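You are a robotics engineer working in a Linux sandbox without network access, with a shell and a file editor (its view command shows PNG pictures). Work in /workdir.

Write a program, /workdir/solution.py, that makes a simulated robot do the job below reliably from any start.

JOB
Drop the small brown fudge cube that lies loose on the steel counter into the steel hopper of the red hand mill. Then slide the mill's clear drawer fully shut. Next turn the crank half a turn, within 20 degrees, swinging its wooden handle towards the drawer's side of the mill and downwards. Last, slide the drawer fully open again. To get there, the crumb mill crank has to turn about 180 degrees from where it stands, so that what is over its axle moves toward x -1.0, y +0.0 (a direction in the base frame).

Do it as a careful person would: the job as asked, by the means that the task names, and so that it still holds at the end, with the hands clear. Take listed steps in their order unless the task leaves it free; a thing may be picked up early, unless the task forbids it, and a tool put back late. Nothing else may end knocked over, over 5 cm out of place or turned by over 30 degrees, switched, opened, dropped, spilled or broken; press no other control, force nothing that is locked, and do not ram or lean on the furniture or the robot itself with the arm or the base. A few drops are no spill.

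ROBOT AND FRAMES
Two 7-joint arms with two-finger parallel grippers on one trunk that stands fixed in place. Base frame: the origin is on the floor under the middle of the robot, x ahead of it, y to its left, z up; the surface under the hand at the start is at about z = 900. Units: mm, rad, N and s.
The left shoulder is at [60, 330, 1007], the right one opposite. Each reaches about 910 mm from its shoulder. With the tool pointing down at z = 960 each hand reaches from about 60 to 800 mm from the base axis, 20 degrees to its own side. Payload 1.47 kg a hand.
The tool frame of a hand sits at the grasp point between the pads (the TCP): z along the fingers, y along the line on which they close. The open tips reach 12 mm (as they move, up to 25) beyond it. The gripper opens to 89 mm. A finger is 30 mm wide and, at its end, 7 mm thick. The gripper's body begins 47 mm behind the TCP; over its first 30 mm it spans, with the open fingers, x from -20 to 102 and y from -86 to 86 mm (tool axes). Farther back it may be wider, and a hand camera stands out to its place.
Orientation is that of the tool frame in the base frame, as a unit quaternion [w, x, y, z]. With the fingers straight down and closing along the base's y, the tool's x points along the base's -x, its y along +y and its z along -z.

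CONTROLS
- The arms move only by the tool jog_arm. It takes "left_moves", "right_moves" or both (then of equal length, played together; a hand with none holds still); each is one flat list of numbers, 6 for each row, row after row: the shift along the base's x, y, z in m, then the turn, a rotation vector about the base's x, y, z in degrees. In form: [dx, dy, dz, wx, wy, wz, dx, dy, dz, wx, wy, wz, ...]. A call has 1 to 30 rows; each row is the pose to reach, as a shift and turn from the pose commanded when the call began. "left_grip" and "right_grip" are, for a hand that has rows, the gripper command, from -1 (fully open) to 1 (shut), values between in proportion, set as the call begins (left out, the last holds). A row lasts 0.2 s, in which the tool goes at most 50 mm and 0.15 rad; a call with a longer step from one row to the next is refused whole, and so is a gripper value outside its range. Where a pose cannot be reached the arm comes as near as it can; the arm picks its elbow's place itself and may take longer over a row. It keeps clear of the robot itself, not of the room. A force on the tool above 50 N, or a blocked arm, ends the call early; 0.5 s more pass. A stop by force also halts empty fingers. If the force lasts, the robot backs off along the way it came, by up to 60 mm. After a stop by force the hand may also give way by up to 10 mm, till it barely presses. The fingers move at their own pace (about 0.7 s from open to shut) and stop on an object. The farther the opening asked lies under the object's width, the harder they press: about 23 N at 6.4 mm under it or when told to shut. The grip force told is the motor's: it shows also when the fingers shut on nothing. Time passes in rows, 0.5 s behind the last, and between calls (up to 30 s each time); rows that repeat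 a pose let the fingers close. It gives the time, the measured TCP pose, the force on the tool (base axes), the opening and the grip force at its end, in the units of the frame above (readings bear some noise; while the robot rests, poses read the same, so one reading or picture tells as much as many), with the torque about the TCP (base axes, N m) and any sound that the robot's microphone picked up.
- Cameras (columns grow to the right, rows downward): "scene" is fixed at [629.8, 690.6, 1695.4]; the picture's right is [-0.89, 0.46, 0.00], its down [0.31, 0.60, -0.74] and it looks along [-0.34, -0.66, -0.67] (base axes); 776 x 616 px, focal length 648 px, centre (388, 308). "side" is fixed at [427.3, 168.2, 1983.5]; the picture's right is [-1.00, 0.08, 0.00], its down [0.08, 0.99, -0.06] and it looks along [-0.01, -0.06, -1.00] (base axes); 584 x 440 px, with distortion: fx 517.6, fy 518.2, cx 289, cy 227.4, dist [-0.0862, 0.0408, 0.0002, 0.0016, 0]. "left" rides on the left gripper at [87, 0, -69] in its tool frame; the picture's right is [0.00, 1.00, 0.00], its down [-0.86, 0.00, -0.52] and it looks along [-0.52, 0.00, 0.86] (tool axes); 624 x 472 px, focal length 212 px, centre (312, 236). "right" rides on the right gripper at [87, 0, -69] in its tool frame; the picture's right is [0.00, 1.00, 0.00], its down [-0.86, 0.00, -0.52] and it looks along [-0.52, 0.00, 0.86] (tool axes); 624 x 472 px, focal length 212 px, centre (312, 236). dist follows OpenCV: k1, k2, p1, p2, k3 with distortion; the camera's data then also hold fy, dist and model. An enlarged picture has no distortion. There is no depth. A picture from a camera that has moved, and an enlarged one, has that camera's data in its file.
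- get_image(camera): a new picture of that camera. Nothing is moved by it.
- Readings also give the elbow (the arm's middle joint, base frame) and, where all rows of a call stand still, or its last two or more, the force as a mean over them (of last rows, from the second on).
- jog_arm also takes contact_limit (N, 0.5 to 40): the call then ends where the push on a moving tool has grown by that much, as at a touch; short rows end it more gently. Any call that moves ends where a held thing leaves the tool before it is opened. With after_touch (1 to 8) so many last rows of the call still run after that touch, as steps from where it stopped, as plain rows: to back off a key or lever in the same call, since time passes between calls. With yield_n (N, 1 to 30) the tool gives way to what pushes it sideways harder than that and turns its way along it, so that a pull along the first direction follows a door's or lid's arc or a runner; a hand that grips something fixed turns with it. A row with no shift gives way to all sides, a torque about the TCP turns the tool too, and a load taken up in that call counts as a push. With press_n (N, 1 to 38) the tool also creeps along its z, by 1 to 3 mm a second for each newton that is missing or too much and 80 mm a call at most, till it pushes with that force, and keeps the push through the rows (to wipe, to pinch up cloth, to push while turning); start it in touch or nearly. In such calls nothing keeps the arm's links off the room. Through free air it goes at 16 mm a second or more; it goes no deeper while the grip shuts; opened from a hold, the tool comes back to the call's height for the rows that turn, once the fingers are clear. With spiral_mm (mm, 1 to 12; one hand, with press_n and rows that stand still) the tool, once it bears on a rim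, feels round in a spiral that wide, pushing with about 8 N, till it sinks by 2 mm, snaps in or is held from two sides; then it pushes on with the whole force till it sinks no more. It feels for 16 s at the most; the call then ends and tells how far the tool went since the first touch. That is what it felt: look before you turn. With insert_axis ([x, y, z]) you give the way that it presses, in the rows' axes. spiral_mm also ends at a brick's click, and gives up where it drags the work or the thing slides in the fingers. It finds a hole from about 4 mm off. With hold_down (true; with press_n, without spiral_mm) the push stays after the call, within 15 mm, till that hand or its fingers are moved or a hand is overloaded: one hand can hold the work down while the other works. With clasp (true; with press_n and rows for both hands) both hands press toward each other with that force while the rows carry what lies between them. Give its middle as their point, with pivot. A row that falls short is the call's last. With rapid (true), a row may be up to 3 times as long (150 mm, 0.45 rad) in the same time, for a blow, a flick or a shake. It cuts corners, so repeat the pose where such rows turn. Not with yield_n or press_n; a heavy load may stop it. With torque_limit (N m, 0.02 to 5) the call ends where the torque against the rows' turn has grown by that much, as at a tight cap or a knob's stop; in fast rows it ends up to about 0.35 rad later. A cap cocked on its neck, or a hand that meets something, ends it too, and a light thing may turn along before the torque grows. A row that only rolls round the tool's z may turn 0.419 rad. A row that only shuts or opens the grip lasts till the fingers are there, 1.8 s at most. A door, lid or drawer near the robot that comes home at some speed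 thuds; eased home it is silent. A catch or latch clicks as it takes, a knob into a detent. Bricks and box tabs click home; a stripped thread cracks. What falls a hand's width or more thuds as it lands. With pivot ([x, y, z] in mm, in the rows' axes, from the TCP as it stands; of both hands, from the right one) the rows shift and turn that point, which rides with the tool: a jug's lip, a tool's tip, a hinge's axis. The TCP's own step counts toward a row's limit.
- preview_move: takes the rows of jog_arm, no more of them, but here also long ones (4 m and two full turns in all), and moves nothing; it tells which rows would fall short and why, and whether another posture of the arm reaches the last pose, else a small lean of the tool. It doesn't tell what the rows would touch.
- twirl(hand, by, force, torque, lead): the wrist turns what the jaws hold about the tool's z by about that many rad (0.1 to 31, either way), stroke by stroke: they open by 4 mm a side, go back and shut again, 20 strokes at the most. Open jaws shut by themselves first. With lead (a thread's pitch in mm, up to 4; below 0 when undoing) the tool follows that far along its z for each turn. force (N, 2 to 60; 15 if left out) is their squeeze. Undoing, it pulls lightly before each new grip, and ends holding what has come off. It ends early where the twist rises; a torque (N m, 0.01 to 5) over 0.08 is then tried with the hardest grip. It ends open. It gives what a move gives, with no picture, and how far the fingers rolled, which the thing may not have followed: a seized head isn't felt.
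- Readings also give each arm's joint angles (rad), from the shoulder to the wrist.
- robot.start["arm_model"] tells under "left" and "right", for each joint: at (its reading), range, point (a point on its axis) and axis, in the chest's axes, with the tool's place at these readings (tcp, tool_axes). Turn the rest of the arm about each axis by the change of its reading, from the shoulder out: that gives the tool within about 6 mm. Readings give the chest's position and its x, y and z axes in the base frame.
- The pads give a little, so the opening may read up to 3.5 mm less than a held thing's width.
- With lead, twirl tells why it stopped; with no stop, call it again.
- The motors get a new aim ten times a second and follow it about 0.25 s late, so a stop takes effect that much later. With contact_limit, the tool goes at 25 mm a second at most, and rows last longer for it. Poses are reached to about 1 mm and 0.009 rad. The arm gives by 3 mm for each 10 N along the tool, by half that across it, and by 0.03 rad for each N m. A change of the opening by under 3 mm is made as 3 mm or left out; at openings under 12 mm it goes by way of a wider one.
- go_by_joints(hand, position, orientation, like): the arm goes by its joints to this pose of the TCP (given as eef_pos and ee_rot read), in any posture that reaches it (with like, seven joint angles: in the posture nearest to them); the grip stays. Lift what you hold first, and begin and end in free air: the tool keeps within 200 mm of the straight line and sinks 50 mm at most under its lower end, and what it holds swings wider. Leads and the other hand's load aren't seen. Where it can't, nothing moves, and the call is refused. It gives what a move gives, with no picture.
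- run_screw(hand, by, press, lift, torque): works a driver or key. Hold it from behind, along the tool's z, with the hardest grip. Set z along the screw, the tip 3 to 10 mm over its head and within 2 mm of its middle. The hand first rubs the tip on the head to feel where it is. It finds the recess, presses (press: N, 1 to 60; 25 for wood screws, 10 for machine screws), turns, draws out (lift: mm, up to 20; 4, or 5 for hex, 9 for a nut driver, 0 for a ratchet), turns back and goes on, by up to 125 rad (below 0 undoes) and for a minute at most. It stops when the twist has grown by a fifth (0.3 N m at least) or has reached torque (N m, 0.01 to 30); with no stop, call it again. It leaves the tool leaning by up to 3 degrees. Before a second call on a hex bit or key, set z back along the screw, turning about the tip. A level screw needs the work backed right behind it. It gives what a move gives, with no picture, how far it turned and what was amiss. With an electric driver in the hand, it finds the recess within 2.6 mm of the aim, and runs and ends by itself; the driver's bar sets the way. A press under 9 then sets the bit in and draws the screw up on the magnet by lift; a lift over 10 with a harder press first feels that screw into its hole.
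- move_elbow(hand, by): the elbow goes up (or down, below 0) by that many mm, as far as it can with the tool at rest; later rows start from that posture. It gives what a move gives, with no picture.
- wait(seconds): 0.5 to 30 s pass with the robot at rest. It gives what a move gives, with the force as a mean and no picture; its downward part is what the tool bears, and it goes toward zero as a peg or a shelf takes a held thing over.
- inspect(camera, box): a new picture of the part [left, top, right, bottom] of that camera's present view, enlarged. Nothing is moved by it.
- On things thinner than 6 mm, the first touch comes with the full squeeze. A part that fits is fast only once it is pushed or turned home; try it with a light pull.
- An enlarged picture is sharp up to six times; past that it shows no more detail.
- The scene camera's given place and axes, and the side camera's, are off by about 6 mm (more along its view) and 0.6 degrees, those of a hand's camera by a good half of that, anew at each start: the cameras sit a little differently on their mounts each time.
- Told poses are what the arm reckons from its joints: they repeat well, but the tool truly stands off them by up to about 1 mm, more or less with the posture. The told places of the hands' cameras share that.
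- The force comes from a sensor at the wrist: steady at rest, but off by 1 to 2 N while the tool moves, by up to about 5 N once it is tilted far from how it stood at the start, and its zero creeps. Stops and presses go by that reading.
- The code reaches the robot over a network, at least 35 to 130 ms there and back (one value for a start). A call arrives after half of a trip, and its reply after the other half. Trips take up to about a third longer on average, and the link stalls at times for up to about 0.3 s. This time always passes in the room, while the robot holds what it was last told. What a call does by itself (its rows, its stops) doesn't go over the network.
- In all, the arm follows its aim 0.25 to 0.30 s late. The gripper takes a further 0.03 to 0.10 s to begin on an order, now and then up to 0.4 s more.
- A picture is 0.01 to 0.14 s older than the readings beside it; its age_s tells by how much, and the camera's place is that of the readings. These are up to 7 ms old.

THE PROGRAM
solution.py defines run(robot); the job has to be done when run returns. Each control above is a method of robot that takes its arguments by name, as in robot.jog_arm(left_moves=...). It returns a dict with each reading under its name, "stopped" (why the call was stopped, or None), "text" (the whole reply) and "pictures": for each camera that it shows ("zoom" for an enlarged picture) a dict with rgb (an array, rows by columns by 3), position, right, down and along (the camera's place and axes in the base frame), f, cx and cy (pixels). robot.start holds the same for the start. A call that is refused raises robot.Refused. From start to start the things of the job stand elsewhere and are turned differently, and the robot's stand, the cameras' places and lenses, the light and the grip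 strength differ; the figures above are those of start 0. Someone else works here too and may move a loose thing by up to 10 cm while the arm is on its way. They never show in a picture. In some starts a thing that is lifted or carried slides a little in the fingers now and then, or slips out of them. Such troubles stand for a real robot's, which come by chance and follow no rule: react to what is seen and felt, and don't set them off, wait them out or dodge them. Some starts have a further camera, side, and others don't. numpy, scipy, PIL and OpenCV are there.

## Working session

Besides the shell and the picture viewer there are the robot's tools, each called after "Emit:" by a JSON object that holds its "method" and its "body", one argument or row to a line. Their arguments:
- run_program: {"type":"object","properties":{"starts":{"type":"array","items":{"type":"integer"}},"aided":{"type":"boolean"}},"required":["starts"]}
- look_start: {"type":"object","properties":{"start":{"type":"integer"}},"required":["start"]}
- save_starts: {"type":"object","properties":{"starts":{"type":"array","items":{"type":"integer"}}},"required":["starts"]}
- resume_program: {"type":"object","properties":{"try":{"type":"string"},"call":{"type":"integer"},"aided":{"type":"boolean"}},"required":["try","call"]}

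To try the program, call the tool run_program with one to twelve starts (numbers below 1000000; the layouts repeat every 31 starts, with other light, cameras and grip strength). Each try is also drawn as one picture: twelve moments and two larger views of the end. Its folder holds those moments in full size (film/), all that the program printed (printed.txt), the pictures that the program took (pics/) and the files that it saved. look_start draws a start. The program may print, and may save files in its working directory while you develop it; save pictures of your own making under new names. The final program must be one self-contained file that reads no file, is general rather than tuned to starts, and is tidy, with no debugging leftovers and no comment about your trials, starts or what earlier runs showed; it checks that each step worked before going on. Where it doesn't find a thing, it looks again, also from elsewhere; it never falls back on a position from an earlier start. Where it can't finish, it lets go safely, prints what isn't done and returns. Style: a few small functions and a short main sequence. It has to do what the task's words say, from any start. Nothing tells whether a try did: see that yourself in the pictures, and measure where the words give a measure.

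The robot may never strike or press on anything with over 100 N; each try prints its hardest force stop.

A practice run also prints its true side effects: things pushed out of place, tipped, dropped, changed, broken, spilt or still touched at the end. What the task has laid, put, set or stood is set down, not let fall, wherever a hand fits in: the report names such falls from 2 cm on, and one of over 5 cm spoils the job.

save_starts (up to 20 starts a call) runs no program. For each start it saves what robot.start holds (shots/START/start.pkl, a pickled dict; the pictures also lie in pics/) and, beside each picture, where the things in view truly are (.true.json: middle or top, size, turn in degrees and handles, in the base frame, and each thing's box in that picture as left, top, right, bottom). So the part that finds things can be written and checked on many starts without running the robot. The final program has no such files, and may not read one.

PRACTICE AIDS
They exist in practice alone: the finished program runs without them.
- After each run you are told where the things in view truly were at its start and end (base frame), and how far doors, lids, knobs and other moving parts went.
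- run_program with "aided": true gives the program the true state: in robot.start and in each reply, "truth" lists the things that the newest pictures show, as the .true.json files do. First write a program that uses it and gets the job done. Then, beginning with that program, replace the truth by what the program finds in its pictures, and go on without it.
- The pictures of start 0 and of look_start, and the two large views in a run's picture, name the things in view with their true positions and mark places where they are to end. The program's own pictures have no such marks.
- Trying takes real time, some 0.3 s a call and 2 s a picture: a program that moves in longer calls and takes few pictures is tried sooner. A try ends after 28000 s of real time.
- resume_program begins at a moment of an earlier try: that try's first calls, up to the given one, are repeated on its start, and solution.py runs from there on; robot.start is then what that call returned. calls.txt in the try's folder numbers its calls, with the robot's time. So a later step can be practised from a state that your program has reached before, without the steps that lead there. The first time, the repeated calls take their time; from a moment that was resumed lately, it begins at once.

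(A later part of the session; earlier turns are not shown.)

```bash
cd /workdir; ls; wc -l main.py; sed -n 1,300p main.py
```

```text
data.py
ex1.py
ex2.py
ex3.py
ex4.py
ex5.py
ex6.py
exp1.py
final_v20.py
final_v27.py
kin.py
lib0.py
main.py
main_v17.py
main_v18.py
main_v19.py
main_v20.py
main_v21.py
main_v22.py
main_v23.py
main_v24.py
main_v25.py
main_v26.py
main_v27.py
main_v28.py
mont.py
pics
rep.py
runs
shots
sim.py
solution.py
start0
summ.py
t1.py
t10.py
t11.py
t12.py
t13.py
t14.py
t15.py
t16.py
t2.py
t20.py
t21.py
t22.py
t23.py
t24.py
t25.py
t26.py
t27.py
t3.py
t30.py
t31.py
t32.py
t33.py
t34.py
t35.py
t36.py
t4.py
t5.py
t6.py
t7.py
t8.py
t9.py
v
vw.py
862 main.py
"""Drop the fudge cube into the hand mill, shut the drawer, crank half a turn, open the drawer.

Lengths are in mm and angles in degrees, but for joint angles (rad). The mill's frame stands on
the counter under the hopper, with the drawer on its -x side and the crank on its -y side.
"""
from collections import namedtuple
from itertools import cycle, product

import cv2
import numpy as np
from scipy.ndimage import map_coordinates
from scipy.optimize import minimize
from scipy.spatial.transform import Rotation

def dev(*a): print(*a, file=open("log.txt", "a"))  # DEV
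X, Y, Z = np.eye(3)
COUNTER = 900.0
TRAVEL_HEIGHT = COUNTER + 290
HOVER = 85
HOME_JOINTS = [0, -0.4, 0, 1.4, 0, 2.2, -1.57]
TRIES, SEARCHES = 15, 3

# The mill, in its own frame. Boxes are (lowest corner, highest corner).
BODY = [((-80, -80, 0), (80, 80, 10)), ((-70, -73, 0), (70, 73, 162)),
        ((-58, -62, 160), (-50, 62, 235)), ((50, -62, 160), (58, 62, 235)),
        ((-58, -62, 160), (58, -54, 235)), ((-58, 54, 160), (58, 62, 235))]
DRAWER = [((-197, -60, 0), (-70, 60, 78))]
CRANK = [((-12, -170, 115), (12, -73, 212))]
WHOLE_MILL = BODY + DRAWER + CRANK
SCREWS = np.array([(-68.5, y, z) for z in (146.5, 101.5) for y in (-61, 61)])
RED_POINTS = np.array(list(product((-55, 0, 55), (-58, 0, 58), (20, 60, 100, 140))), float)
HOPPER_FLOOR = 165
BAR_SHUT, BAR_OPEN, BAR_HEIGHT = -100, -190, 50
AXLE_HEIGHT, CRANK_RADIUS, HANDLE_RADIUS, HANDLE_SPAN = 130, 70, 11, (-167, -103)
CUBE_SIZES = ((22, 22, 16), (22, 16, 22))
WORK_AREA = ((-260, -260), (300, 600))  # the arms keep over this; tall things stand beyond it

# The hand, in the tool frame. Balls are (x, y, z, radius), with the fingers PICK_OPENING apart.
PICK_OPENING, HOOK_OPENING, FINGER_REACH = 38, 25, 24
WRIST_SETBACK, WRIST_REACH = 247, 715
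CAMERA_PLACE, CAMERA_AXIS, CAMERA_FOCAL = np.array([87, 0, -69]), np.array([-0.52, 0, 0.86]), 212
VIEW_AHEAD = (132, 0, 492, 272)
FINGERS = np.array([(x, s * y, z, r) for s in (-1, 1) for x, y, z, r in (
    (-12, 23, 20, 4), (12, 23, 20, 4), (0, 26, 9, 9), (-7, 29, -18, 10), (7, 29, -18, 10))], float)
HAND = np.array([(x, s * y, z, r) for s in (-1, 1) for x, y, z, r in (
    (0, 45, -35, 9), (0, 60, -47, 9), (-12, 40, -56, 11), (12, 40, -56, 11), (0, 26, -74, 27),
    (0, 19, -108, 34), (0, 5, -150, 44), (0, 0, -195, 45), (0, 0, -250, 50),
    (-45, 7, -90, 16), (-45, 7, -110, 16), (60, 0, -103, 12), (94, 0, -78, 24))], float)
OPEN_HAND = np.vstack([FINGERS, HAND])
SHUT_HAND = np.vstack([FINGERS - np.sign(FINGERS) * [0, PICK_OPENING / 2, 0, 0], HAND])

# The forearm as balls: (from the wrist along the fifth joint's axis, along the sixth's, radius).
FOREARM = np.array([(0, 0, 56), (0, -55, 50), (-60, -55, 48), (-120, -30, 50), (-190, 0, 56), (-260, 0, 56)], float)

Cube = namedtuple("Cube", "match place yaw size")


class Setback(Exception):
    """A step did not go as it should; it may be tried again."""


class DeadEnd(Setback):
    """Trying again would not help."""


# ---------------------------------------------------------------- geometry

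def turn(axis, degrees):
    return Rotation.from_rotvec(np.radians(degrees) * np.asarray(axis, float))


def fingers_down(yaw):
    """The tool pointing down; at yaw 0 its camera is on the -x side, at -90 on the +y side."""
    return turn(Z, yaw) * turn(Y, 180)


class Pose(namedtuple("Pose", "p r")):
    """A place and an orientation, in the base frame unless it is put into another with *."""

    def at(self, points):
        return self.p + np.asarray(points, float) @ self.r.as_matrix().T

    def local(self, points):
        return (points - self.p) @ self.r.as_matrix()

    def shifted(self, shift):
        return Pose(self.p + shift, self.r)

    def back(self, distance):
        return Pose(self.at([0, 0, -distance]), self.r)

    def raised(self):
        return Pose(np.r_[self.p[:2], max(self.p[2], TRAVEL_HEIGHT)], self.r)

    def __mul__(self, other):
        return Pose(self.at(other.p), self.r * other.r)


def holding(point, place, r):
    """The tool pose of orientation r that has this point of the tool frame at that place."""
    return Pose(np.asarray(place, float) - r.apply(point), r)


def steps_along(poses, step):
    """Evenly spaced poses on the straight lines from the first pose through the others."""
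    steps = []
    for a, b in zip(poses, poses[1:]):
        shift, twist = b.p - a.p, (b.r * a.r.inv()).as_rotvec()
        count = int(max(np.linalg.norm(shift) / step, np.linalg.norm(twist) / 0.13)) + 1
        steps += [Pose(a.p + shift * k, Rotation.from_rotvec(twist * k) * a.r)
                  for k in np.arange(1, count + 1) / count]
    return steps


def balls_at(pose, balls):
    return np.c_[pose.at(balls[:, :3]), balls[:, 3]]


def gap_to(mill, boxes, balls):
    """The least distance between these balls and these boxes of the mill."""
    low, high = np.array(boxes, float).transpose(1, 0, 2)
    centres = mill.local(balls[:, :3])[:, None]
    outside = np.linalg.norm(centres - np.clip(centres, low, high), axis=2)
    return (outside - balls[:, 3:]).min()


def gap_along(mill, hand, first, last):
    """The least distance between the mill and a hand that goes straight from one pose to the other."""
    balls = balls_at(first, hand)
    shifts = np.linspace(0, np.r_[last.p - first.p, 0], 9)
    return gap_to(mill, WHOLE_MILL, np.vstack(balls + shifts[:, None]))


# ---------------------------------------------------------------- pictures

def project(pic, points):
    """Column and row of points in a picture; far outside it for points behind the camera."""
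    rays = points - pic["position"]
    depth = np.maximum(rays @ pic["along"], 1.0)
    return np.stack([pic["cx"] - 0.5 + pic["f"] * (rays @ pic["right"]) / depth,
                     pic["cy"] - 0.5 + pic["f"] * (rays @ pic["down"]) / depth], axis=-1)


def on_level(pic, pixel, height):
    """The point at this height that a pixel shows."""
    ray = (pic["along"] * pic["f"] + pic["right"] * (pixel[0] + 0.5 - pic["cx"])
           + pic["down"] * (pixel[1] + 0.5 - pic["cy"]))
    return pic["position"] + ray * (height - pic["position"][2]) / min(ray[2], -1e-6)


def sample(pic, image, points):
    return map_coordinates(image, np.moveaxis(project(pic, points)[..., ::-1], -1, 0), order=1)


def hsv(pic):
    """Hue (-180 to 180), saturation and brightness, with the greys' colour cast taken out."""
    rgb = cv2.GaussianBlur(pic["rgb"].astype(np.float32) / 255, (0, 0), 0.7)
    top, bottom = rgb.max(axis=2), rgb.min(axis=2)
    greys = rgb[(top - bottom < 0.2 * top) & (top > 0.3) & (top < 0.9)]
    if len(greys):
        cast = np.median(greys, axis=0)
        rgb *= cast.mean() / cast
    hue, saturation, value = cv2.split(cv2.cvtColor(rgb, cv2.COLOR_RGB2HSV))
    return (hue + 180) % 360 - 180, saturation, value


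def redness(pic):
    hue, saturation, value = hsv(pic)
    return saturation * (abs(hue + 2) < 14) * (value > 0.15)


def brown(pic, least_saturation):
    hue, saturation, value = hsv(pic)
    return ((hue > 11) & (hue < 46) & (saturation > least_saturation) & (value > 0.1)).astype("uint8")


def outline_match(pic, mask, corners):
    """The mask's share inside the outline of a convex solid, less its share just outside."""
    hull = cv2.convexHull(project(pic, corners).astype(np.float32))[:, 0]
    middle = hull.mean(axis=0)
    side = int(min(1.5 * np.ptp(hull, axis=0).max(), 600)) + 3
    patch = cv2.getRectSubPix(mask * 255, (side, side), tuple(middle)) / 255
    inner, outer = (cv2.fillConvexPoly(np.zeros((side, side), "uint8"),
                                       np.int32(16 * ((hull - middle) * k + (side - 1) / 2)), 1, shift=4) > 0
                    for k in (0.95, 1.45))
    ring = outer & ~inner
    return patch[inner].mean() - patch[ring].sum() / max(ring.sum(), 1)


def red_votes(pics, places):
    """For each place, how much of a mill standing there would look red in the pictures."""
    points = places[:, None] + RED_POINTS
    return sum(sample(pic, np.float32(redness(pic) > 0.4), points).mean(axis=1) for pic in pics)


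def mill_roughly(pics):
    places = np.array(list(product(range(250, 950, 10), range(-600, 600, 10), [COUNTER])))
    votes = red_votes(pics, places)
    return Pose(places[votes > votes.max() - 0.05].mean(axis=0), turn(Z, 0)) if votes.max() > 0.4 else None


def mill_by_screws(pic):
    """The mill's pose from the four bare screws in its red front, or None."""
    red = cv2.GaussianBlur(np.minimum(redness(pic), 0.5), (0, 0), 1.5)
    rings = np.array([turn(X, angle).apply(radius * Z) for radius in (2, 6) for angle in range(0, 360, 45)])

    def contrast(x_y_z_yaw):
        """How much redder than each screw's head the paint is on each side of it."""
        points = Pose(x_y_z_yaw[:3], turn(Z, x_y_z_yaw[3])).at(SCREWS[:, None] + rings)
        heads, paint = np.split(sample(pic, red, points), 2, axis=1)
        return paint - heads.mean(axis=1, keepdims=True)

    _, _, stats, centres = cv2.connectedComponentsWithStats(np.uint8(red < 0.25), connectivity=4)
    holes = [on_level(pic, centre, COUNTER + SCREWS[0, 2]) for centre in centres[stats[:, cv2.CC_STAT_AREA] < 400]]
    fits = []
    for a, b in product(holes, repeat=2):
        yaw = np.degrees(np.arctan2(a[0] - b[0], b[1] - a[1]))
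        if abs(yaw) < 45 and abs(np.linalg.norm(b - a) - 2 * SCREWS[1, 1]) < 15:
            first = np.r_[a - turn(Z, yaw).apply(SCREWS[0]), yaw]
            fit = minimize(lambda v: -contrast(v).mean(), first, method="Nelder-Mead",
                           options={"initial_simplex": first + np.eye(5, 4), "xatol": 0.05}).x
            fits.append((np.sort(contrast(fit))[:, :5].mean(axis=1).min(), *fit))
    dev("mill", np.round(sorted(fits)[::-1][:1], 2).tolist())  # DEV
    match, x, y, z, yaw = max(fits, default=np.zeros(5))
    return Pose(np.array([x, y, COUNTER]), turn(Z, yaw)) if match > 0.15 and abs(z - COUNTER) < 25 else None


def cube_corners(place, yaw, size):
    return place + turn(Z, yaw).apply(np.array(list(product((-0.5, 0.5), repeat=3))) * size)


def brown_blobs(pic, height):
    """The brown mask, and where its blobs of about the cube's area would lie at this height."""
    mask = cv2.morphologyEx(brown(pic, 0.36), cv2.MORPH_CLOSE, np.ones((3, 3), "uint8"))
    _, _, stats, centres = cv2.connectedComponentsWithStats(mask)
    blobs = []
    for area, centre in zip(stats[1:, cv2.CC_STAT_AREA], centres[1:]):
        place = on_level(pic, centre, height)
        outline = cv2.convexHull(project(pic, cube_corners(place, 20, CUBE_SIZES[0])).astype(np.float32))
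        if area > 15 and 0.3 < area / (cv2.contourArea(outline) + 1) < 1.8:
            blobs.append(centre)
    return mask, blobs


def cubes_in(pic, mill):
    """What could be the cube on the counter in this picture, the best match first."""
    mask, blobs = brown_blobs(pic, COUNTER + 8)
    cubes = []
    for centre in blobs:
        fits = []
        for size in CUBE_SIZES:
            place = on_level(pic, centre, COUNTER + size[2] / 2)
            spot = mill.local(place)[:2]
            if (spot == np.clip(spot, *WORK_AREA)).all() and abs(spot).max() > 80:
                fits += [Cube(outline_match(pic, mask, cube_corners(place, yaw, size)), place, yaw, size)
                         for yaw in range(0, 90 if size[0] == size[1] else 180, 4)]
        cubes += sorted(fits, key=lambda cube: -cube.match)[:1]
    dev("cubes", [(round(float(c.match), 2), c.place.round().tolist(), c.yaw, c.size[1]) for c in sorted(cubes, key=lambda c: -c.match)[:3]])  # DEV
    return sorted((cube for cube in cubes if cube.match > 0.5), key=lambda cube: -cube.match)


def cube_in_hopper(pic, mill):
    """Whether a good part of the cube's area, in square mm, is brown on the hopper's floor."""
    floor = mill.at(list(product(range(-38, 39), range(-42, 43), [HOPPER_FLOOR + 8])))
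    dev("hopper", sample(pic, brown(pic, 0.36), floor).sum())  # DEV
    return sample(pic, brown(pic, 0.36), floor).sum() > 220


def on_crank_circle(angle, y, radius=CRANK_RADIUS):
    return AXLE_HEIGHT * Z + y * Y + turn(-Y, angle).apply(radius * Z)


def crank_angle(pic, mill):
    """How far the wooden handle stands from the top, towards the drawer's side, or None."""
    mask = brown(pic, 0.2)
    rim = np.array([turn(Y, a).apply(HANDLE_RADIUS * Z) for a in range(0, 360, 30)])
    match, angle = max((outline_match(pic, mask, mill.at(np.vstack(
        [on_crank_circle(angle, y) + rim for y in HANDLE_SPAN]))), angle) for angle in range(-90, 270, 2))
    dev("crank", round(match, 2), angle)  # DEV
    return angle if match > 0.35 else None


def rooms_around(pic, mill, cube):
    """Two functions that tell how far points are, seen from above, from solid things and from any edge.

    An edge may be just a shadow or a stain; dark things and what sticks out of them count as solid.
    What is dark in front of the open drawer is the floor, beyond the counter's edge.
    """
    half = 160
    offsets = np.stack(np.meshgrid(*[np.arange(-half, half + 1.0)] * 2, [-cube.size[2] / 2], indexing="ij"), -1)
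    grid, away = cube.place + offsets[:, :, 0], np.linalg.norm(offsets[:, :, 0, :2], axis=2)
    value, red = (sample(pic, image, grid) for image in (hsv(pic)[2], redness(pic)))
    value = cv2.GaussianBlur(cv2.morphologyEx(value, cv2.MORPH_OPEN, np.ones((7, 7))), (0, 0), 1.5)
    bare = np.median(value[(away > 24) & (away < 45)])
    unknown = (away > 24) & (cv2.dilate(red, np.ones((13, 13))) < 0.4)
    dark = (value < 0.5 * bare) & (mill.local(grid)[:, :, 0] > BAR_OPEN)
    edges = np.hypot(*np.gradient(value)) > 0.035 * bare

    def distances(things):
        return cv2.distanceTransform(np.uint8(~(things & unknown)), cv2.DIST_L2, 5)
```

```bash
cd /workdir; sed -n 300,620p main.py
```

```text
        return cv2.distanceTransform(np.uint8(~(things & unknown)), cv2.DIST_L2, 5)

    def lookup(room):
        return lambda points: map_coordinates(room, (points - cube.place)[:, :2].T + half, order=1, mode="nearest")

    return lookup(distances(dark | edges & (distances(dark) < 35))), lookup(distances(edges))


# ---------------------------------------------------------------- one arm

class Arm:
    """One arm: its readings, its moves, and a model of its joints to check routes beforehand."""

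    def __init__(self, robot, name):
        self.robot, self.name = robot, name
        self.side = 1 if name == "left" else -1
        model, chest = robot.start["arm_model"][name], np.array(robot.start["chest position"])
        self.model_angles, self.ranges = np.array(model["at"]), np.array(model["range"])
        self.points, self.axes = model["point"] + chest, np.array(model["axis"])
        self.model_tool = Pose(model["tcp"] + chest, Rotation.from_matrix(np.transpose(model["tool_axes"])))
        self.home = Pose(np.array([300, 330 * self.side, 1300.0]), fingers_down(90 * self.side))
        self.read(robot.start)

    def read(self, reply):
        self.joints = np.array(reply[f"{self.name}_joint angles"])
        self.width, self.squeeze = reply[f"{self.name}_gripper_width"], reply[f"{self.name}_gripper_force"]
        self.pose = self.aim = Pose(np.array(reply[f"{self.name}_eef_pos"]),
                                    Rotation.from_quat(np.roll(reply[f"{self.name}_ee_rot"], -1)))
        dev("  ", self.name[0], reply["t"], self.pose.p, "F", reply[f"{self.name}_ft_force"], "w", self.width, self.squeeze, "q", self.joints.round(2), (reply["stopped"] or "")[:90])  # DEV

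    def look(self, place=None):
        """An enlarged picture of what lies ahead of the fingers, shifted sideways towards this place."""
        left, top, right, bottom = VIEW_AHEAD
        ray = CAMERA_AXIS if place is None else self.pose.local(place) - CAMERA_PLACE
        shift = int(np.clip(CAMERA_FOCAL * ray[1] / (ray @ CAMERA_AXIS), -left, left))
        box = [left + shift, top, right + shift, bottom]
        return self.robot.inspect(camera=self.name, box=box)["pictures"]["zoom"]

    def move(self, route, step=40, opening=None, touch=None):
        """Follow the route; with touch (N), only until so much push is felt. True if it got there."""
        options = {} if touch is None else {"contact_limit": touch}
        if opening is not None:
            options[f"{self.name}_grip"] = float(np.clip(1 - opening / 44.5, -1, 1))
        steps = steps_along([self.aim, *route], step)
        for first in range(0, len(steps), 30):
            rows = steps[first:first + 30]
            options[f"{self.name}_moves"] = [float(v) for row in rows for v in np.r_[
                (row.p - self.aim.p) / 1000, (row.r * self.aim.r.inv()).as_rotvec(degrees=True)]]
            reply = self.robot.jog_arm(**options)
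            self.read(reply)
            if reply["stopped"] or np.linalg.norm(self.pose.p - rows[-1].p) > 5:
                return False
            self.aim = rows[-1]
        return True

    def go(self, route, **options):
        if not self.move(route, **options):
            raise Setback(f"the {self.name} arm was stopped on its way")

    def grip(self, opening):
        """Set the opening and let the fingers get there, also where the call ends early."""
        if not self.move([self.aim] * 3, opening=opening):
            self.move([self.aim] * 3)

    def holds(self):
        return self.squeeze > 1.2 and self.width > 10

    def park(self):
        """Rise over everything and go home, elbow up and with room for the wrist to turn."""
        if self.pose.p[2] < TRAVEL_HEIGHT - 10:
            upright = -self.pose.r.apply(Z)[2]
            self.move([self.aim.back((TRAVEL_HEIGHT - self.pose.p[2]) / max(upright, 0.5))])
        if np.linalg.norm(self.pose.p - self.home.p) > 10 or abs(self.joints[6] - HOME_JOINTS[6]) > 0.5:
            try:
                self.read(self.robot.go_by_joints(hand=self.name, position=self.home.p.tolist(), like=HOME_JOINTS,
                                                  orientation=np.roll(self.home.r.as_quat(), 1).tolist()))
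            except self.robot.Refused:
                self.move([self.aim.raised(), self.home])

    def linkage(self, joints):
        """The tool's pose, and a point on each joint's axis with its direction."""
        turns = Rotation.from_rotvec(self.axes * (joints - self.model_angles)[:, None]).as_matrix()
        r, shift, points, axes = np.eye(3), np.zeros(3), [], []
        for joint_turn, point, axis in zip(turns, self.points, self.axes):
            points.append(r @ point + shift)
            axes.append(r @ axis)
            r, shift = r @ joint_turn, shift + r @ (point - joint_turn @ point)
        return Pose(shift, Rotation.from_matrix(r)) * self.model_tool, np.array(points), np.array(axes)

    def solve(self, pose, joints):
        """Joint angles near the given ones that reach the pose with some to spare, or None."""
        for _ in range(12):
            tool, points, axes = self.linkage(joints)
            error = np.r_[(pose.p - tool.p) / 300, (pose.r * tool.r.inv()).as_rotvec()]
            if np.linalg.norm(error) < 0.003:
                spare = min((joints - self.ranges[:, 0]).min(), (self.ranges[:, 1] - joints).min())
                straight = joints[3] < 0.6 or joints[5] < 0.25
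                return joints if spare > 0.15 and not straight else None
            jacobian = np.c_[np.cross(axes, tool.p - points) / 300, axes].T
            joints = joints + jacobian.T @ np.linalg.solve(jacobian @ jacobian.T + 1e-3 * np.eye(6), error)
        return None

    def can_follow(self, route, mill, boxes, hand, slack):
        if any(np.linalg.norm(pose.back(WRIST_SETBACK).p - self.points[0]) > WRIST_REACH for pose in route):
            return False
        joints = self.joints
        for pose in steps_along([self.pose, *route], 30):
            joints = self.solve(pose, joints)
            if joints is None:
                return False
            _, points, axes = self.linkage(joints)
            forearm = np.c_[points[5] + FOREARM[:, :2] @ axes[4:6], FOREARM[:, 2] + slack]
            if gap_to(mill, boxes, np.vstack([balls_at(pose, hand), forearm])) < 3:
                return False
            if (pose.at(HAND[:, :3])[:, 2] - HAND[:, 3]).min() < COUNTER + 15:
                return False
        return True

    def choose(self, routes, mill, boxes=WHOLE_MILL, hand=OPEN_HAND, slack=0):
        """The first route that is within reach and keeps the hand and the forearm off the boxes, or None.

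        With slack, the forearm has to keep so much farther off.
        """
        return next((route for route in routes if self.can_follow(route, mill, boxes, hand, slack)), None)

    def leaning(self, place, lean, yaw):
        """Fingers down, leant towards the shoulder; yaw turns the camera from there inwards."""
        away = place - self.points[0]
        bearing = np.degrees(np.arctan2(away[1], away[0]))
        return turn(Z, bearing) * turn(-Y, lean) * fingers_down(yaw * self.side)


# ---------------------------------------------------------------- routes

def need(thing, lack):
    if thing is None:
        raise Setback(lack)
    return thing


def top_views(arm, place, distance):
    """Routes to poses from which the hand's camera looks down on a place."""
    for lean, yaw in product((0, 15, 30, 45), (90, 50, 130)):
        eye = place - distance * arm.leaning(place, lean / 3, yaw).apply(Z)
        r = arm.leaning(place, lean, yaw)
        yield [arm.pose.raised(), holding(CAMERA_PLACE - 25 * X, eye, r).raised()]


def front_views(arm, mill, eye):
    """Routes to poses with the hand's camera at this place of the mill's frame, looking ahead."""
    for lean in (30, 40, 20):
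        yield [arm.pose.raised(), mill * holding(CAMERA_PLACE, eye, turn(-Y, lean) * fingers_down(-90))]


def grasp_pose(cube, yaw, tilt, roll):
    """Fingers astride the cube, their lowest corner just over the counter."""
    r = fingers_down(yaw) * turn(X, roll) * turn(Y, tilt)
    tips = r.apply([(x, y, FINGER_REACH) for x in (-15, 15) for y in (-26, 26)])
    pose = holding([-tilt / 4, 0, 17], cube.place, r)
    return Pose(np.r_[pose.p[:2], COUNTER + 2.5 - tips[:, 2].min()], r)


def alike(a, b):
    """Whether two poses put the fingers in much the same places."""
    across, along = np.sum(a.r.apply([Y, Z]) * b.r.apply([Y, Z]), axis=1)
    return np.linalg.norm(a.p - b.p) < 20 and abs(across) > 0.9 and along > 0.9


def untried(routes, tried):
    return (route for route in routes if not any(alike(route[-1], pose) for pose in tried))


def ways_down(arm, mill, hand, goal):
    """Routes that end along the fingers at a low pose, coming from straight above or from nearer the robot."""
    hover = goal.back(HOVER)
    for nearer in (0, 150):
        high = hover.shifted(-nearer * X).raised()
        if gap_along(mill, hand, high, hover) > 14:
            yield [arm.pose.raised(), high, hover, goal]


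def roominess(mill_gap, balls, rooms):
    """A score for the room round the hand, and how far its low parts keep from solid things."""
    lows = (balls[balls[:, 2] - balls[:, 3] < COUNTER + height] for height in (75, 58))
    solid_gap, edge_gap = ((room(low[:, :3]) - low[:, 3]).min() for room, low in zip(rooms, lows))
    return min(mill_gap, 14) + min(solid_gap, 15) + 0.4 * min(edge_gap, 10), solid_gap


def cheapest_first(rated):
    return [pose for _, pose in sorted(rated, key=lambda pair: pair[0])]


def pick_routes(arm, mill, cube, rooms, choosy):
    """Routes down to the cube, the most upright, square and roomy first.

    If choosy, none that takes it by its corners or comes close to a solid thing.
    """
    skews, margin = ((0, -16, 16), 3) if choosy else ((0, -16, 16, -32, 32, 45), -np.inf)
    rated = []
    for yaw, skew, tilt, roll in product(range(0, 360, 90), skews, range(-30, 51, 10), range(-20, 21, 10)):
        if roll and abs(skew) + abs(roll) > 30:
            continue
        grasp = grasp_pose(cube, cube.yaw + yaw + skew, tilt, roll)
        gap = gap_along(mill, OPEN_HAND, grasp.back(HOVER), grasp)
        room, solid_gap = roominess(gap, balls_at(grasp, OPEN_HAND), rooms)
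        if gap > 3 and solid_gap > margin:
            twist = (grasp.r * arm.home.r.inv()).magnitude()
            rated.append((0.3 * abs(tilt) + 0.7 * abs(roll) + skew ** 2 / 28 + twist - room, grasp))
    for grasp in cheapest_first(rated):
        yield from ways_down(arm, mill, OPEN_HAND, grasp)


def roomy_shifts(arm, mill, cube, rooms):
    """The few short shifts over the counter that give the cube the most room, best towards the shoulder."""
    def room_at(place):
        return min(gap_to(mill, WHOLE_MILL, np.c_[[place], 0]), 45, *(room([place])[0] for room in rooms))

    shifts = [turn(Z, bearing).apply(45 * X) for bearing in range(0, 360, 30)]
    return sorted(shifts, key=lambda shift: 0.1 * np.linalg.norm(cube.place + shift - arm.points[0]) - sum(
        room_at(cube.place + part * shift) for part in (0.6, 1, 1.4)))[:5]


def drag_routes(arm, mill, cube, rooms):
    """Routes on which the shut fingertips come down in the open and reach in just over the cube's top."""
    leans = [(0, 0), *product(range(10, 51, 10), range(0, 360, 30))]
    for away, outward in product(roomy_shifts(arm, mill, cube, rooms), (0, 0.1)):
        rated = []
        for (lean, bearing), yaw in product(leans, range(0, 360, 15)):
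            r = turn(Z, bearing) * turn(Y, lean) * fingers_down(yaw)
            lowest = np.sign(r.inv().apply(-Z).round(2)) * [15, 7, FINGER_REACH]
            touch = holding(lowest, cube.place + outward * away + cube.size[2] / 2 * Z, r)
            aside = touch.shifted(away)
            gap = min(gap_along(mill, SHUT_HAND, aside, end) for end in (touch, aside.back(HOVER)))
            if gap > 4:
                room, _ = roominess(gap, balls_at(touch, SHUT_HAND), rooms)
                rated.append((0.3 * lean - room, touch.shifted(8 * Z)))
        for over in cheapest_first(rated):
            yield from ([*route, over] for route in ways_down(arm, mill, SHUT_HAND, over.shifted(away)))


def carry_routes(arm, mill, side):
    """Routes up beside the mill, away from the open drawer, and down into the hopper's mouth."""
    yaws = sorted(range(0, 271, 30),
                  key=lambda yaw: (arm.leaning(mill.p, 0, yaw) * arm.pose.r.inv()).magnitude())
    for lean, drop in ((0, 18), (15, 18), (15, 28), (22, 28), (30, 18), (30, 28), (40, 28), (35, 38), (50, 38)):
        for (x, y), yaw in product(((0, 160), (-90, 150), (-40, 220), (-170, 190), (120, 190)), yaws):
            r = arm.leaning(mill.p, lean, yaw)
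            inside = holding([0, 0, 19], mill.at([0, 0, HOPPER_FLOOR + 8 + drop]), r)
            above = inside.shifted((58 - drop) * Z).back(40)
            yield [above.shifted(mill.r.apply([x, side * y, 0])), above, inside]


def way_up(arm, mill, beside, above):
    """Where there is room, stay low until next to the mill, so that a cube that slips does not fall far."""
    low = Pose(np.r_[beside.p[:2], COUNTER + 120], beside.r)
    near = beside.shifted(0.3 * (above.p - beside.p))
    return arm.choose([[low, near, above]], mill, hand=OPEN_HAND + [0, 0, 0, 9], slack=11) or [beside, above]


def reaches_hopper(arm, mill):
    return arm.choose(([arm.pose.raised(), *route[1:]] for route in carry_routes(arm, mill, 1)), mill)


def drawer_routes(arm, mill, entry, end, y, z):
    """Routes that set one fingertip down at x = entry and slide it along the runner to x = end."""
    for slant, lean in product((0, 15, -15, 25, -25), (40, 45, 35, 50)):
        r = turn(-Y, lean) * fingers_down(90 * arm.side) * turn(Y, slant)
        tip = [-slant / 3, -arm.side * HOOK_OPENING / 2, FINGER_REACH]
        start, stop = (mill * holding(tip, [x, y, z], r) for x in (entry, end))
        yield [start.back(45), start, stop, stop.back(70)]


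def crank_routes(mill, start, end):
    """Routes on which the shut fingertips follow the handle round its circle, pushing it."""
    lag = 15 * np.sign(end - start)
    angles = [*np.linspace(start - 2 * lag, end - 0.8 * lag, int(abs(end - start) / 6) + 4), end - 1.6 * lag]
    for lean, slant in ((10, 40), (20, 35), (30, 30), (35, 25)):
        r = turn(-Y, lean) * turn(X, slant) * fingers_down(-90)
        arc = [mill * holding([-10.5, 0, 19.6], on_crank_circle(angle, -140, CRANK_RADIUS + 3), r)
               for angle in angles]
        yield [arc[0].back(80), *arc, arc[-1].back(110)]


# ---------------------------------------------------------------- the job

def take_cube(arm, grasp):
    """Go down round the cube and close, a little further each time, until it is gently held."""
    arm.go([grasp], step=5, touch=5)
    slope = abs(grasp.r.apply(Y)[2])
    opening = 29 + 4 * slope
    arm.move([grasp.shifted(-7 * slope * Z)] * 3, step=0.5, opening=opening, touch=3)
    while arm.squeeze < 2.5:
        if arm.squeeze > 0.6:
            arm.grip(opening + 4)  # a small change of the opening has to go by way of a wider one
            opening -= 0.9
        else:
            opening -= 3.05
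        if opening < 11:
            raise Setback("the fingers missed the cube")
        arm.grip(opening)


def put_back(arm, grasp):
    """Set the held cube down where it was taken from."""
    hover = grasp.back(HOVER)
    if arm.pose.p[2] > hover.p[2] + 20:
        arm.move([arm.pose.raised(), hover.raised(), hover], step=25)
    arm.move([grasp], step=5, touch=4)
    arm.grip(PICK_OPENING)


def feel_stop(arm, expected, way):
    """Creep on until two touches in a row come at one place; give how far that is past the expected pose."""
    touches = []
    while len(touches) < 6 and not arm.move([expected.shifted(16 * way)], step=1, touch=4):
        touches.append((arm.pose.p - expected.p) @ way)
        dev("touch", round(touches[-1], 1))  # DEV
        arm.go([expected.shifted((touches[-1] - 5) * way)], step=0.8)
        if len(touches) > 1 and abs(touches[-1] - touches[-2]) < 2.5:
            return touches[-1]
    return np.inf
```

```bash
cd /workdir; sed -n 620,900p main.py
```

```text
    return np.inf


class Job:
    def __init__(self, robot):
        self.robot = robot
        self.left, self.right = Arm(robot, "left"), Arm(robot, "right")
        self.overview = [pic for pic in robot.start["pictures"].values() if "dist" not in pic]
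        self.mill = mill_roughly(self.overview)
        self.cube_places, self.tried_grasps, self.tried_drags = [], [], []
        self.vain_searches = 0
        self.crank_goal = None
        self.drawer_is_shut = False
        self.felt_offset = np.zeros(3)
        self.sidesteps = cycle((0, 7, -7))

    def park(self):
        self.left.park()
        self.right.park()

    def nearest_first(self, place):
        return sorted((self.left, self.right), key=lambda arm: np.linalg.norm(place - arm.points[0]))

    def assign(self, arms, routes_of, **keeping_clear):
        """The first arm that can follow one of its routes, with that route, or None; the other arm is parked."""
        for arm in (self.left, self.right):
            if arm.joints[3] < 0.9:  # a nearly straight arm has too little play to begin a route
                arm.park()
        for arm in arms:
            route = arm.choose(routes_of(arm), self.mill, **keeping_clear)
            if route:
                (self.right if arm is self.left else self.left).park()
                return arm, route
        return None

    def look_round(self, *cameras):
        return [self.robot.get_image(camera=name)["pictures"][name] for name in cameras]

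    def view_from_front(self, eye):
        """A close picture from this place of the mill's frame, or None."""
        route = self.mill and self.right.choose(front_views(self.right, self.mill, eye), self.mill)
        if route:
            self.right.go(route)
        return route and self.right.look()

    def view_from_above(self, place, distance):
        """The arm that now looks down on the place, or None."""
        choice = self.assign(self.nearest_first(place), lambda arm: top_views(arm, place, distance))
        if choice is None:
            return None
        arm, route = choice
        arm.go(route)
        return arm

    def locate_mill(self):
        """Find the mill afresh by its screws, corrected by what the touch on the shut drawer has told."""
        for eye in ((-280, 30, 300), (-290, 0, 370), (-250, 40, 340)):
            self.park()
            expected, pic = self.mill, self.view_from_front(eye)
            found = pic and mill_by_screws(pic)
            if found and np.linalg.norm(found.p - expected.p) < 40:
                self.mill = found.shifted(self.felt_offset)
                return
            self.mill = found or mill_roughly(self.look_round("scene", "left", "right")) or expected
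        raise Setback("the mill was not found")

    def hopper_is_fed(self):
        arm = self.view_from_above(self.mill.at([0, 0, HOPPER_FLOOR]), 195)
        return cube_in_hopper(need(arm, "the hopper is out of reach").look(), self.mill)

    def find_cube(self):
        """The cube as seen from above, with that picture: at the likely places first, then all round."""
        pics, self.overview = self.overview or self.look_round("scene", "left", "right"), None
        sightings = [cube for pic in pics for cube in cubes_in(pic, self.mill)]
        likely = sorted(sightings, key=lambda cube: -sum(
            other.match ** 4 for other in sightings if np.linalg.norm(other.place - cube.place) < 30))
        places = [cube.place for cube in likely[:3]] + [self.mill.at([x, y, 8]) for x, y in (
            (-60, 190), (120, 170), (-100, 420), (-150, -170), (100, -170))]
        for _ in range(10):
            if not places:
                break
            place = places.pop(0)
            arm = self.view_from_above(place, 350)
            if arm:
                pic = arm.look(place)
                for cube in cubes_in(pic, self.mill)[:1] or cubes_in(*self.look_round(arm.name), self.mill)[:1]:
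                    if np.linalg.norm(cube.place - place) > 45:
                        places.insert(0, cube.place)
                    elif cube.match > 0.77:
                        self.vain_searches = 0
                        return cube, pic
        self.vain_searches += 1
        raise (Setback if self.vain_searches < SEARCHES else DeadEnd)("the cube was not found")

    def draw_aside(self, cube, rooms):
        """Draw the cube into the open with the fingertips lightly on its top."""
        tried, self.tried_drags = self.tried_drags, []  # when no way is left, all may be tried again
        arm, (top, high, hover, aside, over) = need(
            self.assign(self.nearest_first(cube.place),
                        lambda arm: untried(drag_routes(arm, self.mill, cube, rooms), tried), hand=SHUT_HAND),
            "the cube is out of reach")
        self.tried_drags = [*tried, over]
        dev("drag", arm.name, over.p.round(1), over.r.apply(Z).round(2), over.r.apply(X).round(2), (aside.p - over.p).round())  # DEV
        arm.go([top, high, hover], opening=0)
        arm.go([aside, over], step=5, touch=3)
        arm.move([over.shifted(-14 * Z)], step=0.8, touch=2)
        down = (arm.pose.p[2] - over.p[2] - 1.6) * Z
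        arm.go([over.shifted(down), aside.shifted(down)], step=4, touch=8)
        arm.go([aside], step=4)
        arm.go([hover, high])

    def hover_over_cube(self):
        """Bring an arm that also reaches the hopper over the cube; give the arm and a grasp not yet tried.

        Where there is no such grasp, or two have failed at this place, the cube is drawn aside instead.
        After several attempts, awkward grasps will do too.
        """
        cube, pic = self.find_cube()
        rooms = rooms_around(pic, self.mill, cube)
        self.cube_places.append(cube.place)
        visits = sum(np.linalg.norm(place - cube.place) < 15 for place in self.cube_places)
        choosy = len(self.cube_places) < 6
        choice = visits % 3 and self.assign(
            (arm for arm in self.nearest_first(cube.place) if reaches_hopper(arm, self.mill)),
            lambda arm: untried(pick_routes(arm, self.mill, cube, rooms, choosy), self.tried_grasps),
            slack=11 if choosy else 0)
        if not choice:
            self.draw_aside(cube, rooms)
            raise Setback("the cube could not be taken where it lay, and was drawn aside")
        arm, (*approach, grasp) = choice
        self.tried_grasps.append(grasp)
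        dev("grasp", arm.name, grasp.p.round(1), grasp.r.apply(Z).round(2), grasp.r.apply(X).round(2))  # DEV
        arm.go(approach, opening=PICK_OPENING)
        for seen in cubes_in(arm.look(), self.mill):
            shift = (seen.place - cube.place) * [1, 1, 0]
            if np.linalg.norm(shift) < 20:
                grasp = grasp.shifted(shift) if seen.match > 0.7 else grasp
                need(arm.choose([[grasp]], self.mill, boxes=BODY, hand=HAND), "there is no way down to the cube")
                return arm, grasp
        raise Setback("the cube is no longer where it was")

    def feed_hopper(self):
        self.locate_mill()
        if self.tried_grasps and self.hopper_is_fed():
            return
        arm, grasp = self.hover_over_cube()
        routes = carry_routes(arm, self.mill, np.sign(self.mill.local(grasp.p)[1]))
        beside, above, inside = need(arm.choose(routes, self.mill), "there is no way into the hopper")
        dev("carry", inside.p.round(1), inside.r.apply(Z).round(2), inside.r.apply(X).round(2))  # DEV
        way = way_up(arm, self.mill, beside, above)
        dev("way", len(way))  # DEV
        take_cube(arm, grasp)
        try:
            arm.go([grasp.back(HOVER), *way], step=25)
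            arm.go([inside], step=5, touch=6)
        except (Setback, self.robot.Refused):
            if not arm.holds():
                raise Setback("the cube slipped from the fingers") from None
            put_back(arm, grasp)
            raise
        arm.grip(arm.width + 8)
        arm.go([above])
        if not self.hopper_is_fed():
            raise Setback("the cube is not in the hopper")

    def slide_drawer(self, entry, end, y, z, tolerance):
        """Slide the drawer to its stop with one fingertip; give the shift from end to where that was felt."""
        self.locate_mill()
        arm, (above, start, stop, _) = need(
            self.assign((self.right, self.left), lambda arm: drawer_routes(arm, self.mill, entry, end, y, z),
                        boxes=BODY, hand=HAND), "the drawer is out of reach")
        way = self.mill.r.apply(X) * np.sign(end - entry)
        arm.go([above], opening=HOOK_OPENING)
        arm.go([start], step=5, touch=5)
        arm.move([stop.shifted(-12 * way)], step=5, touch=6)
        miss = feel_stop(arm, stop, way)
        dev("drawer miss", round(miss, 1))  # DEV
        arm.go([arm.aim.back(70)], step=15)
        if abs(miss) > tolerance:
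            raise Setback("the drawer did not meet its stop")
        return miss * way

    def shut_drawer(self):
        self.felt_offset += self.slide_drawer(BAR_OPEN - 24, BAR_SHUT - 10, 0, BAR_HEIGHT - 12, tolerance=12)
        self.drawer_is_shut = True

    def open_drawer(self):
        """Hook a finger behind the bar, a little to one side if that has failed before.

        The bar must be at a known place for that, so a drawer left part way is shut again first.
        """
        if not self.drawer_is_shut:
            self.shut_drawer()
        self.drawer_is_shut = False
        self.slide_drawer(BAR_SHUT + 17, BAR_OPEN + 12, next(self.sidesteps), BAR_HEIGHT - 6, tolerance=6)

    def read_crank(self):
        for eye in ((-130, -120, 370), (-190, -130, 350)):
            pic = self.view_from_front(eye)
            angle = pic and crank_angle(pic, self.mill.shifted(-self.felt_offset))
            if angle is not None:
                return angle
        raise Setback("the crank's handle was not found")

    def turn_crank(self):
        self.locate_mill()
        arm, angle = self.right, self.read_crank()
        if self.crank_goal is None:
            self.crank_goal = angle + 180
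        if abs(angle - self.crank_goal) > 10:
            above, behind, *arc, clear = need(
                arm.choose(crank_routes(self.mill, angle, self.crank_goal), self.mill, boxes=BODY, hand=HAND),
                "the crank is out of reach")
            arm.go([above], opening=0)
            arm.go([behind], step=5, touch=5)
            arm.go(arc, step=5, touch=12)
            arm.go([clear])
            if abs(self.read_crank() - self.crank_goal) > 10:
                raise Setback("the crank is not at half a turn")


def succeeds(job, step):
    for _ in range(TRIES):
        try:
            step()
            return True
        except (Setback, job.robot.Refused) as trouble:
            print(f"{step.__name__}: {trouble}")
            dev(f"!! {step.__name__}: {trouble}")  # DEV
            job.park()
            if isinstance(trouble, DeadEnd):
                break
    return False


def run(robot):
    job = Job(robot)
    job.park()
    steps = [job.feed_hopper, job.shut_drawer, job.turn_crank, job.open_drawer]
    while steps and succeeds(job, steps[0]):
        steps.pop(0)
    job.park()
    print("Not done: " + ", ".join(step.__name__ for step in steps) if steps else "Done.")
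```

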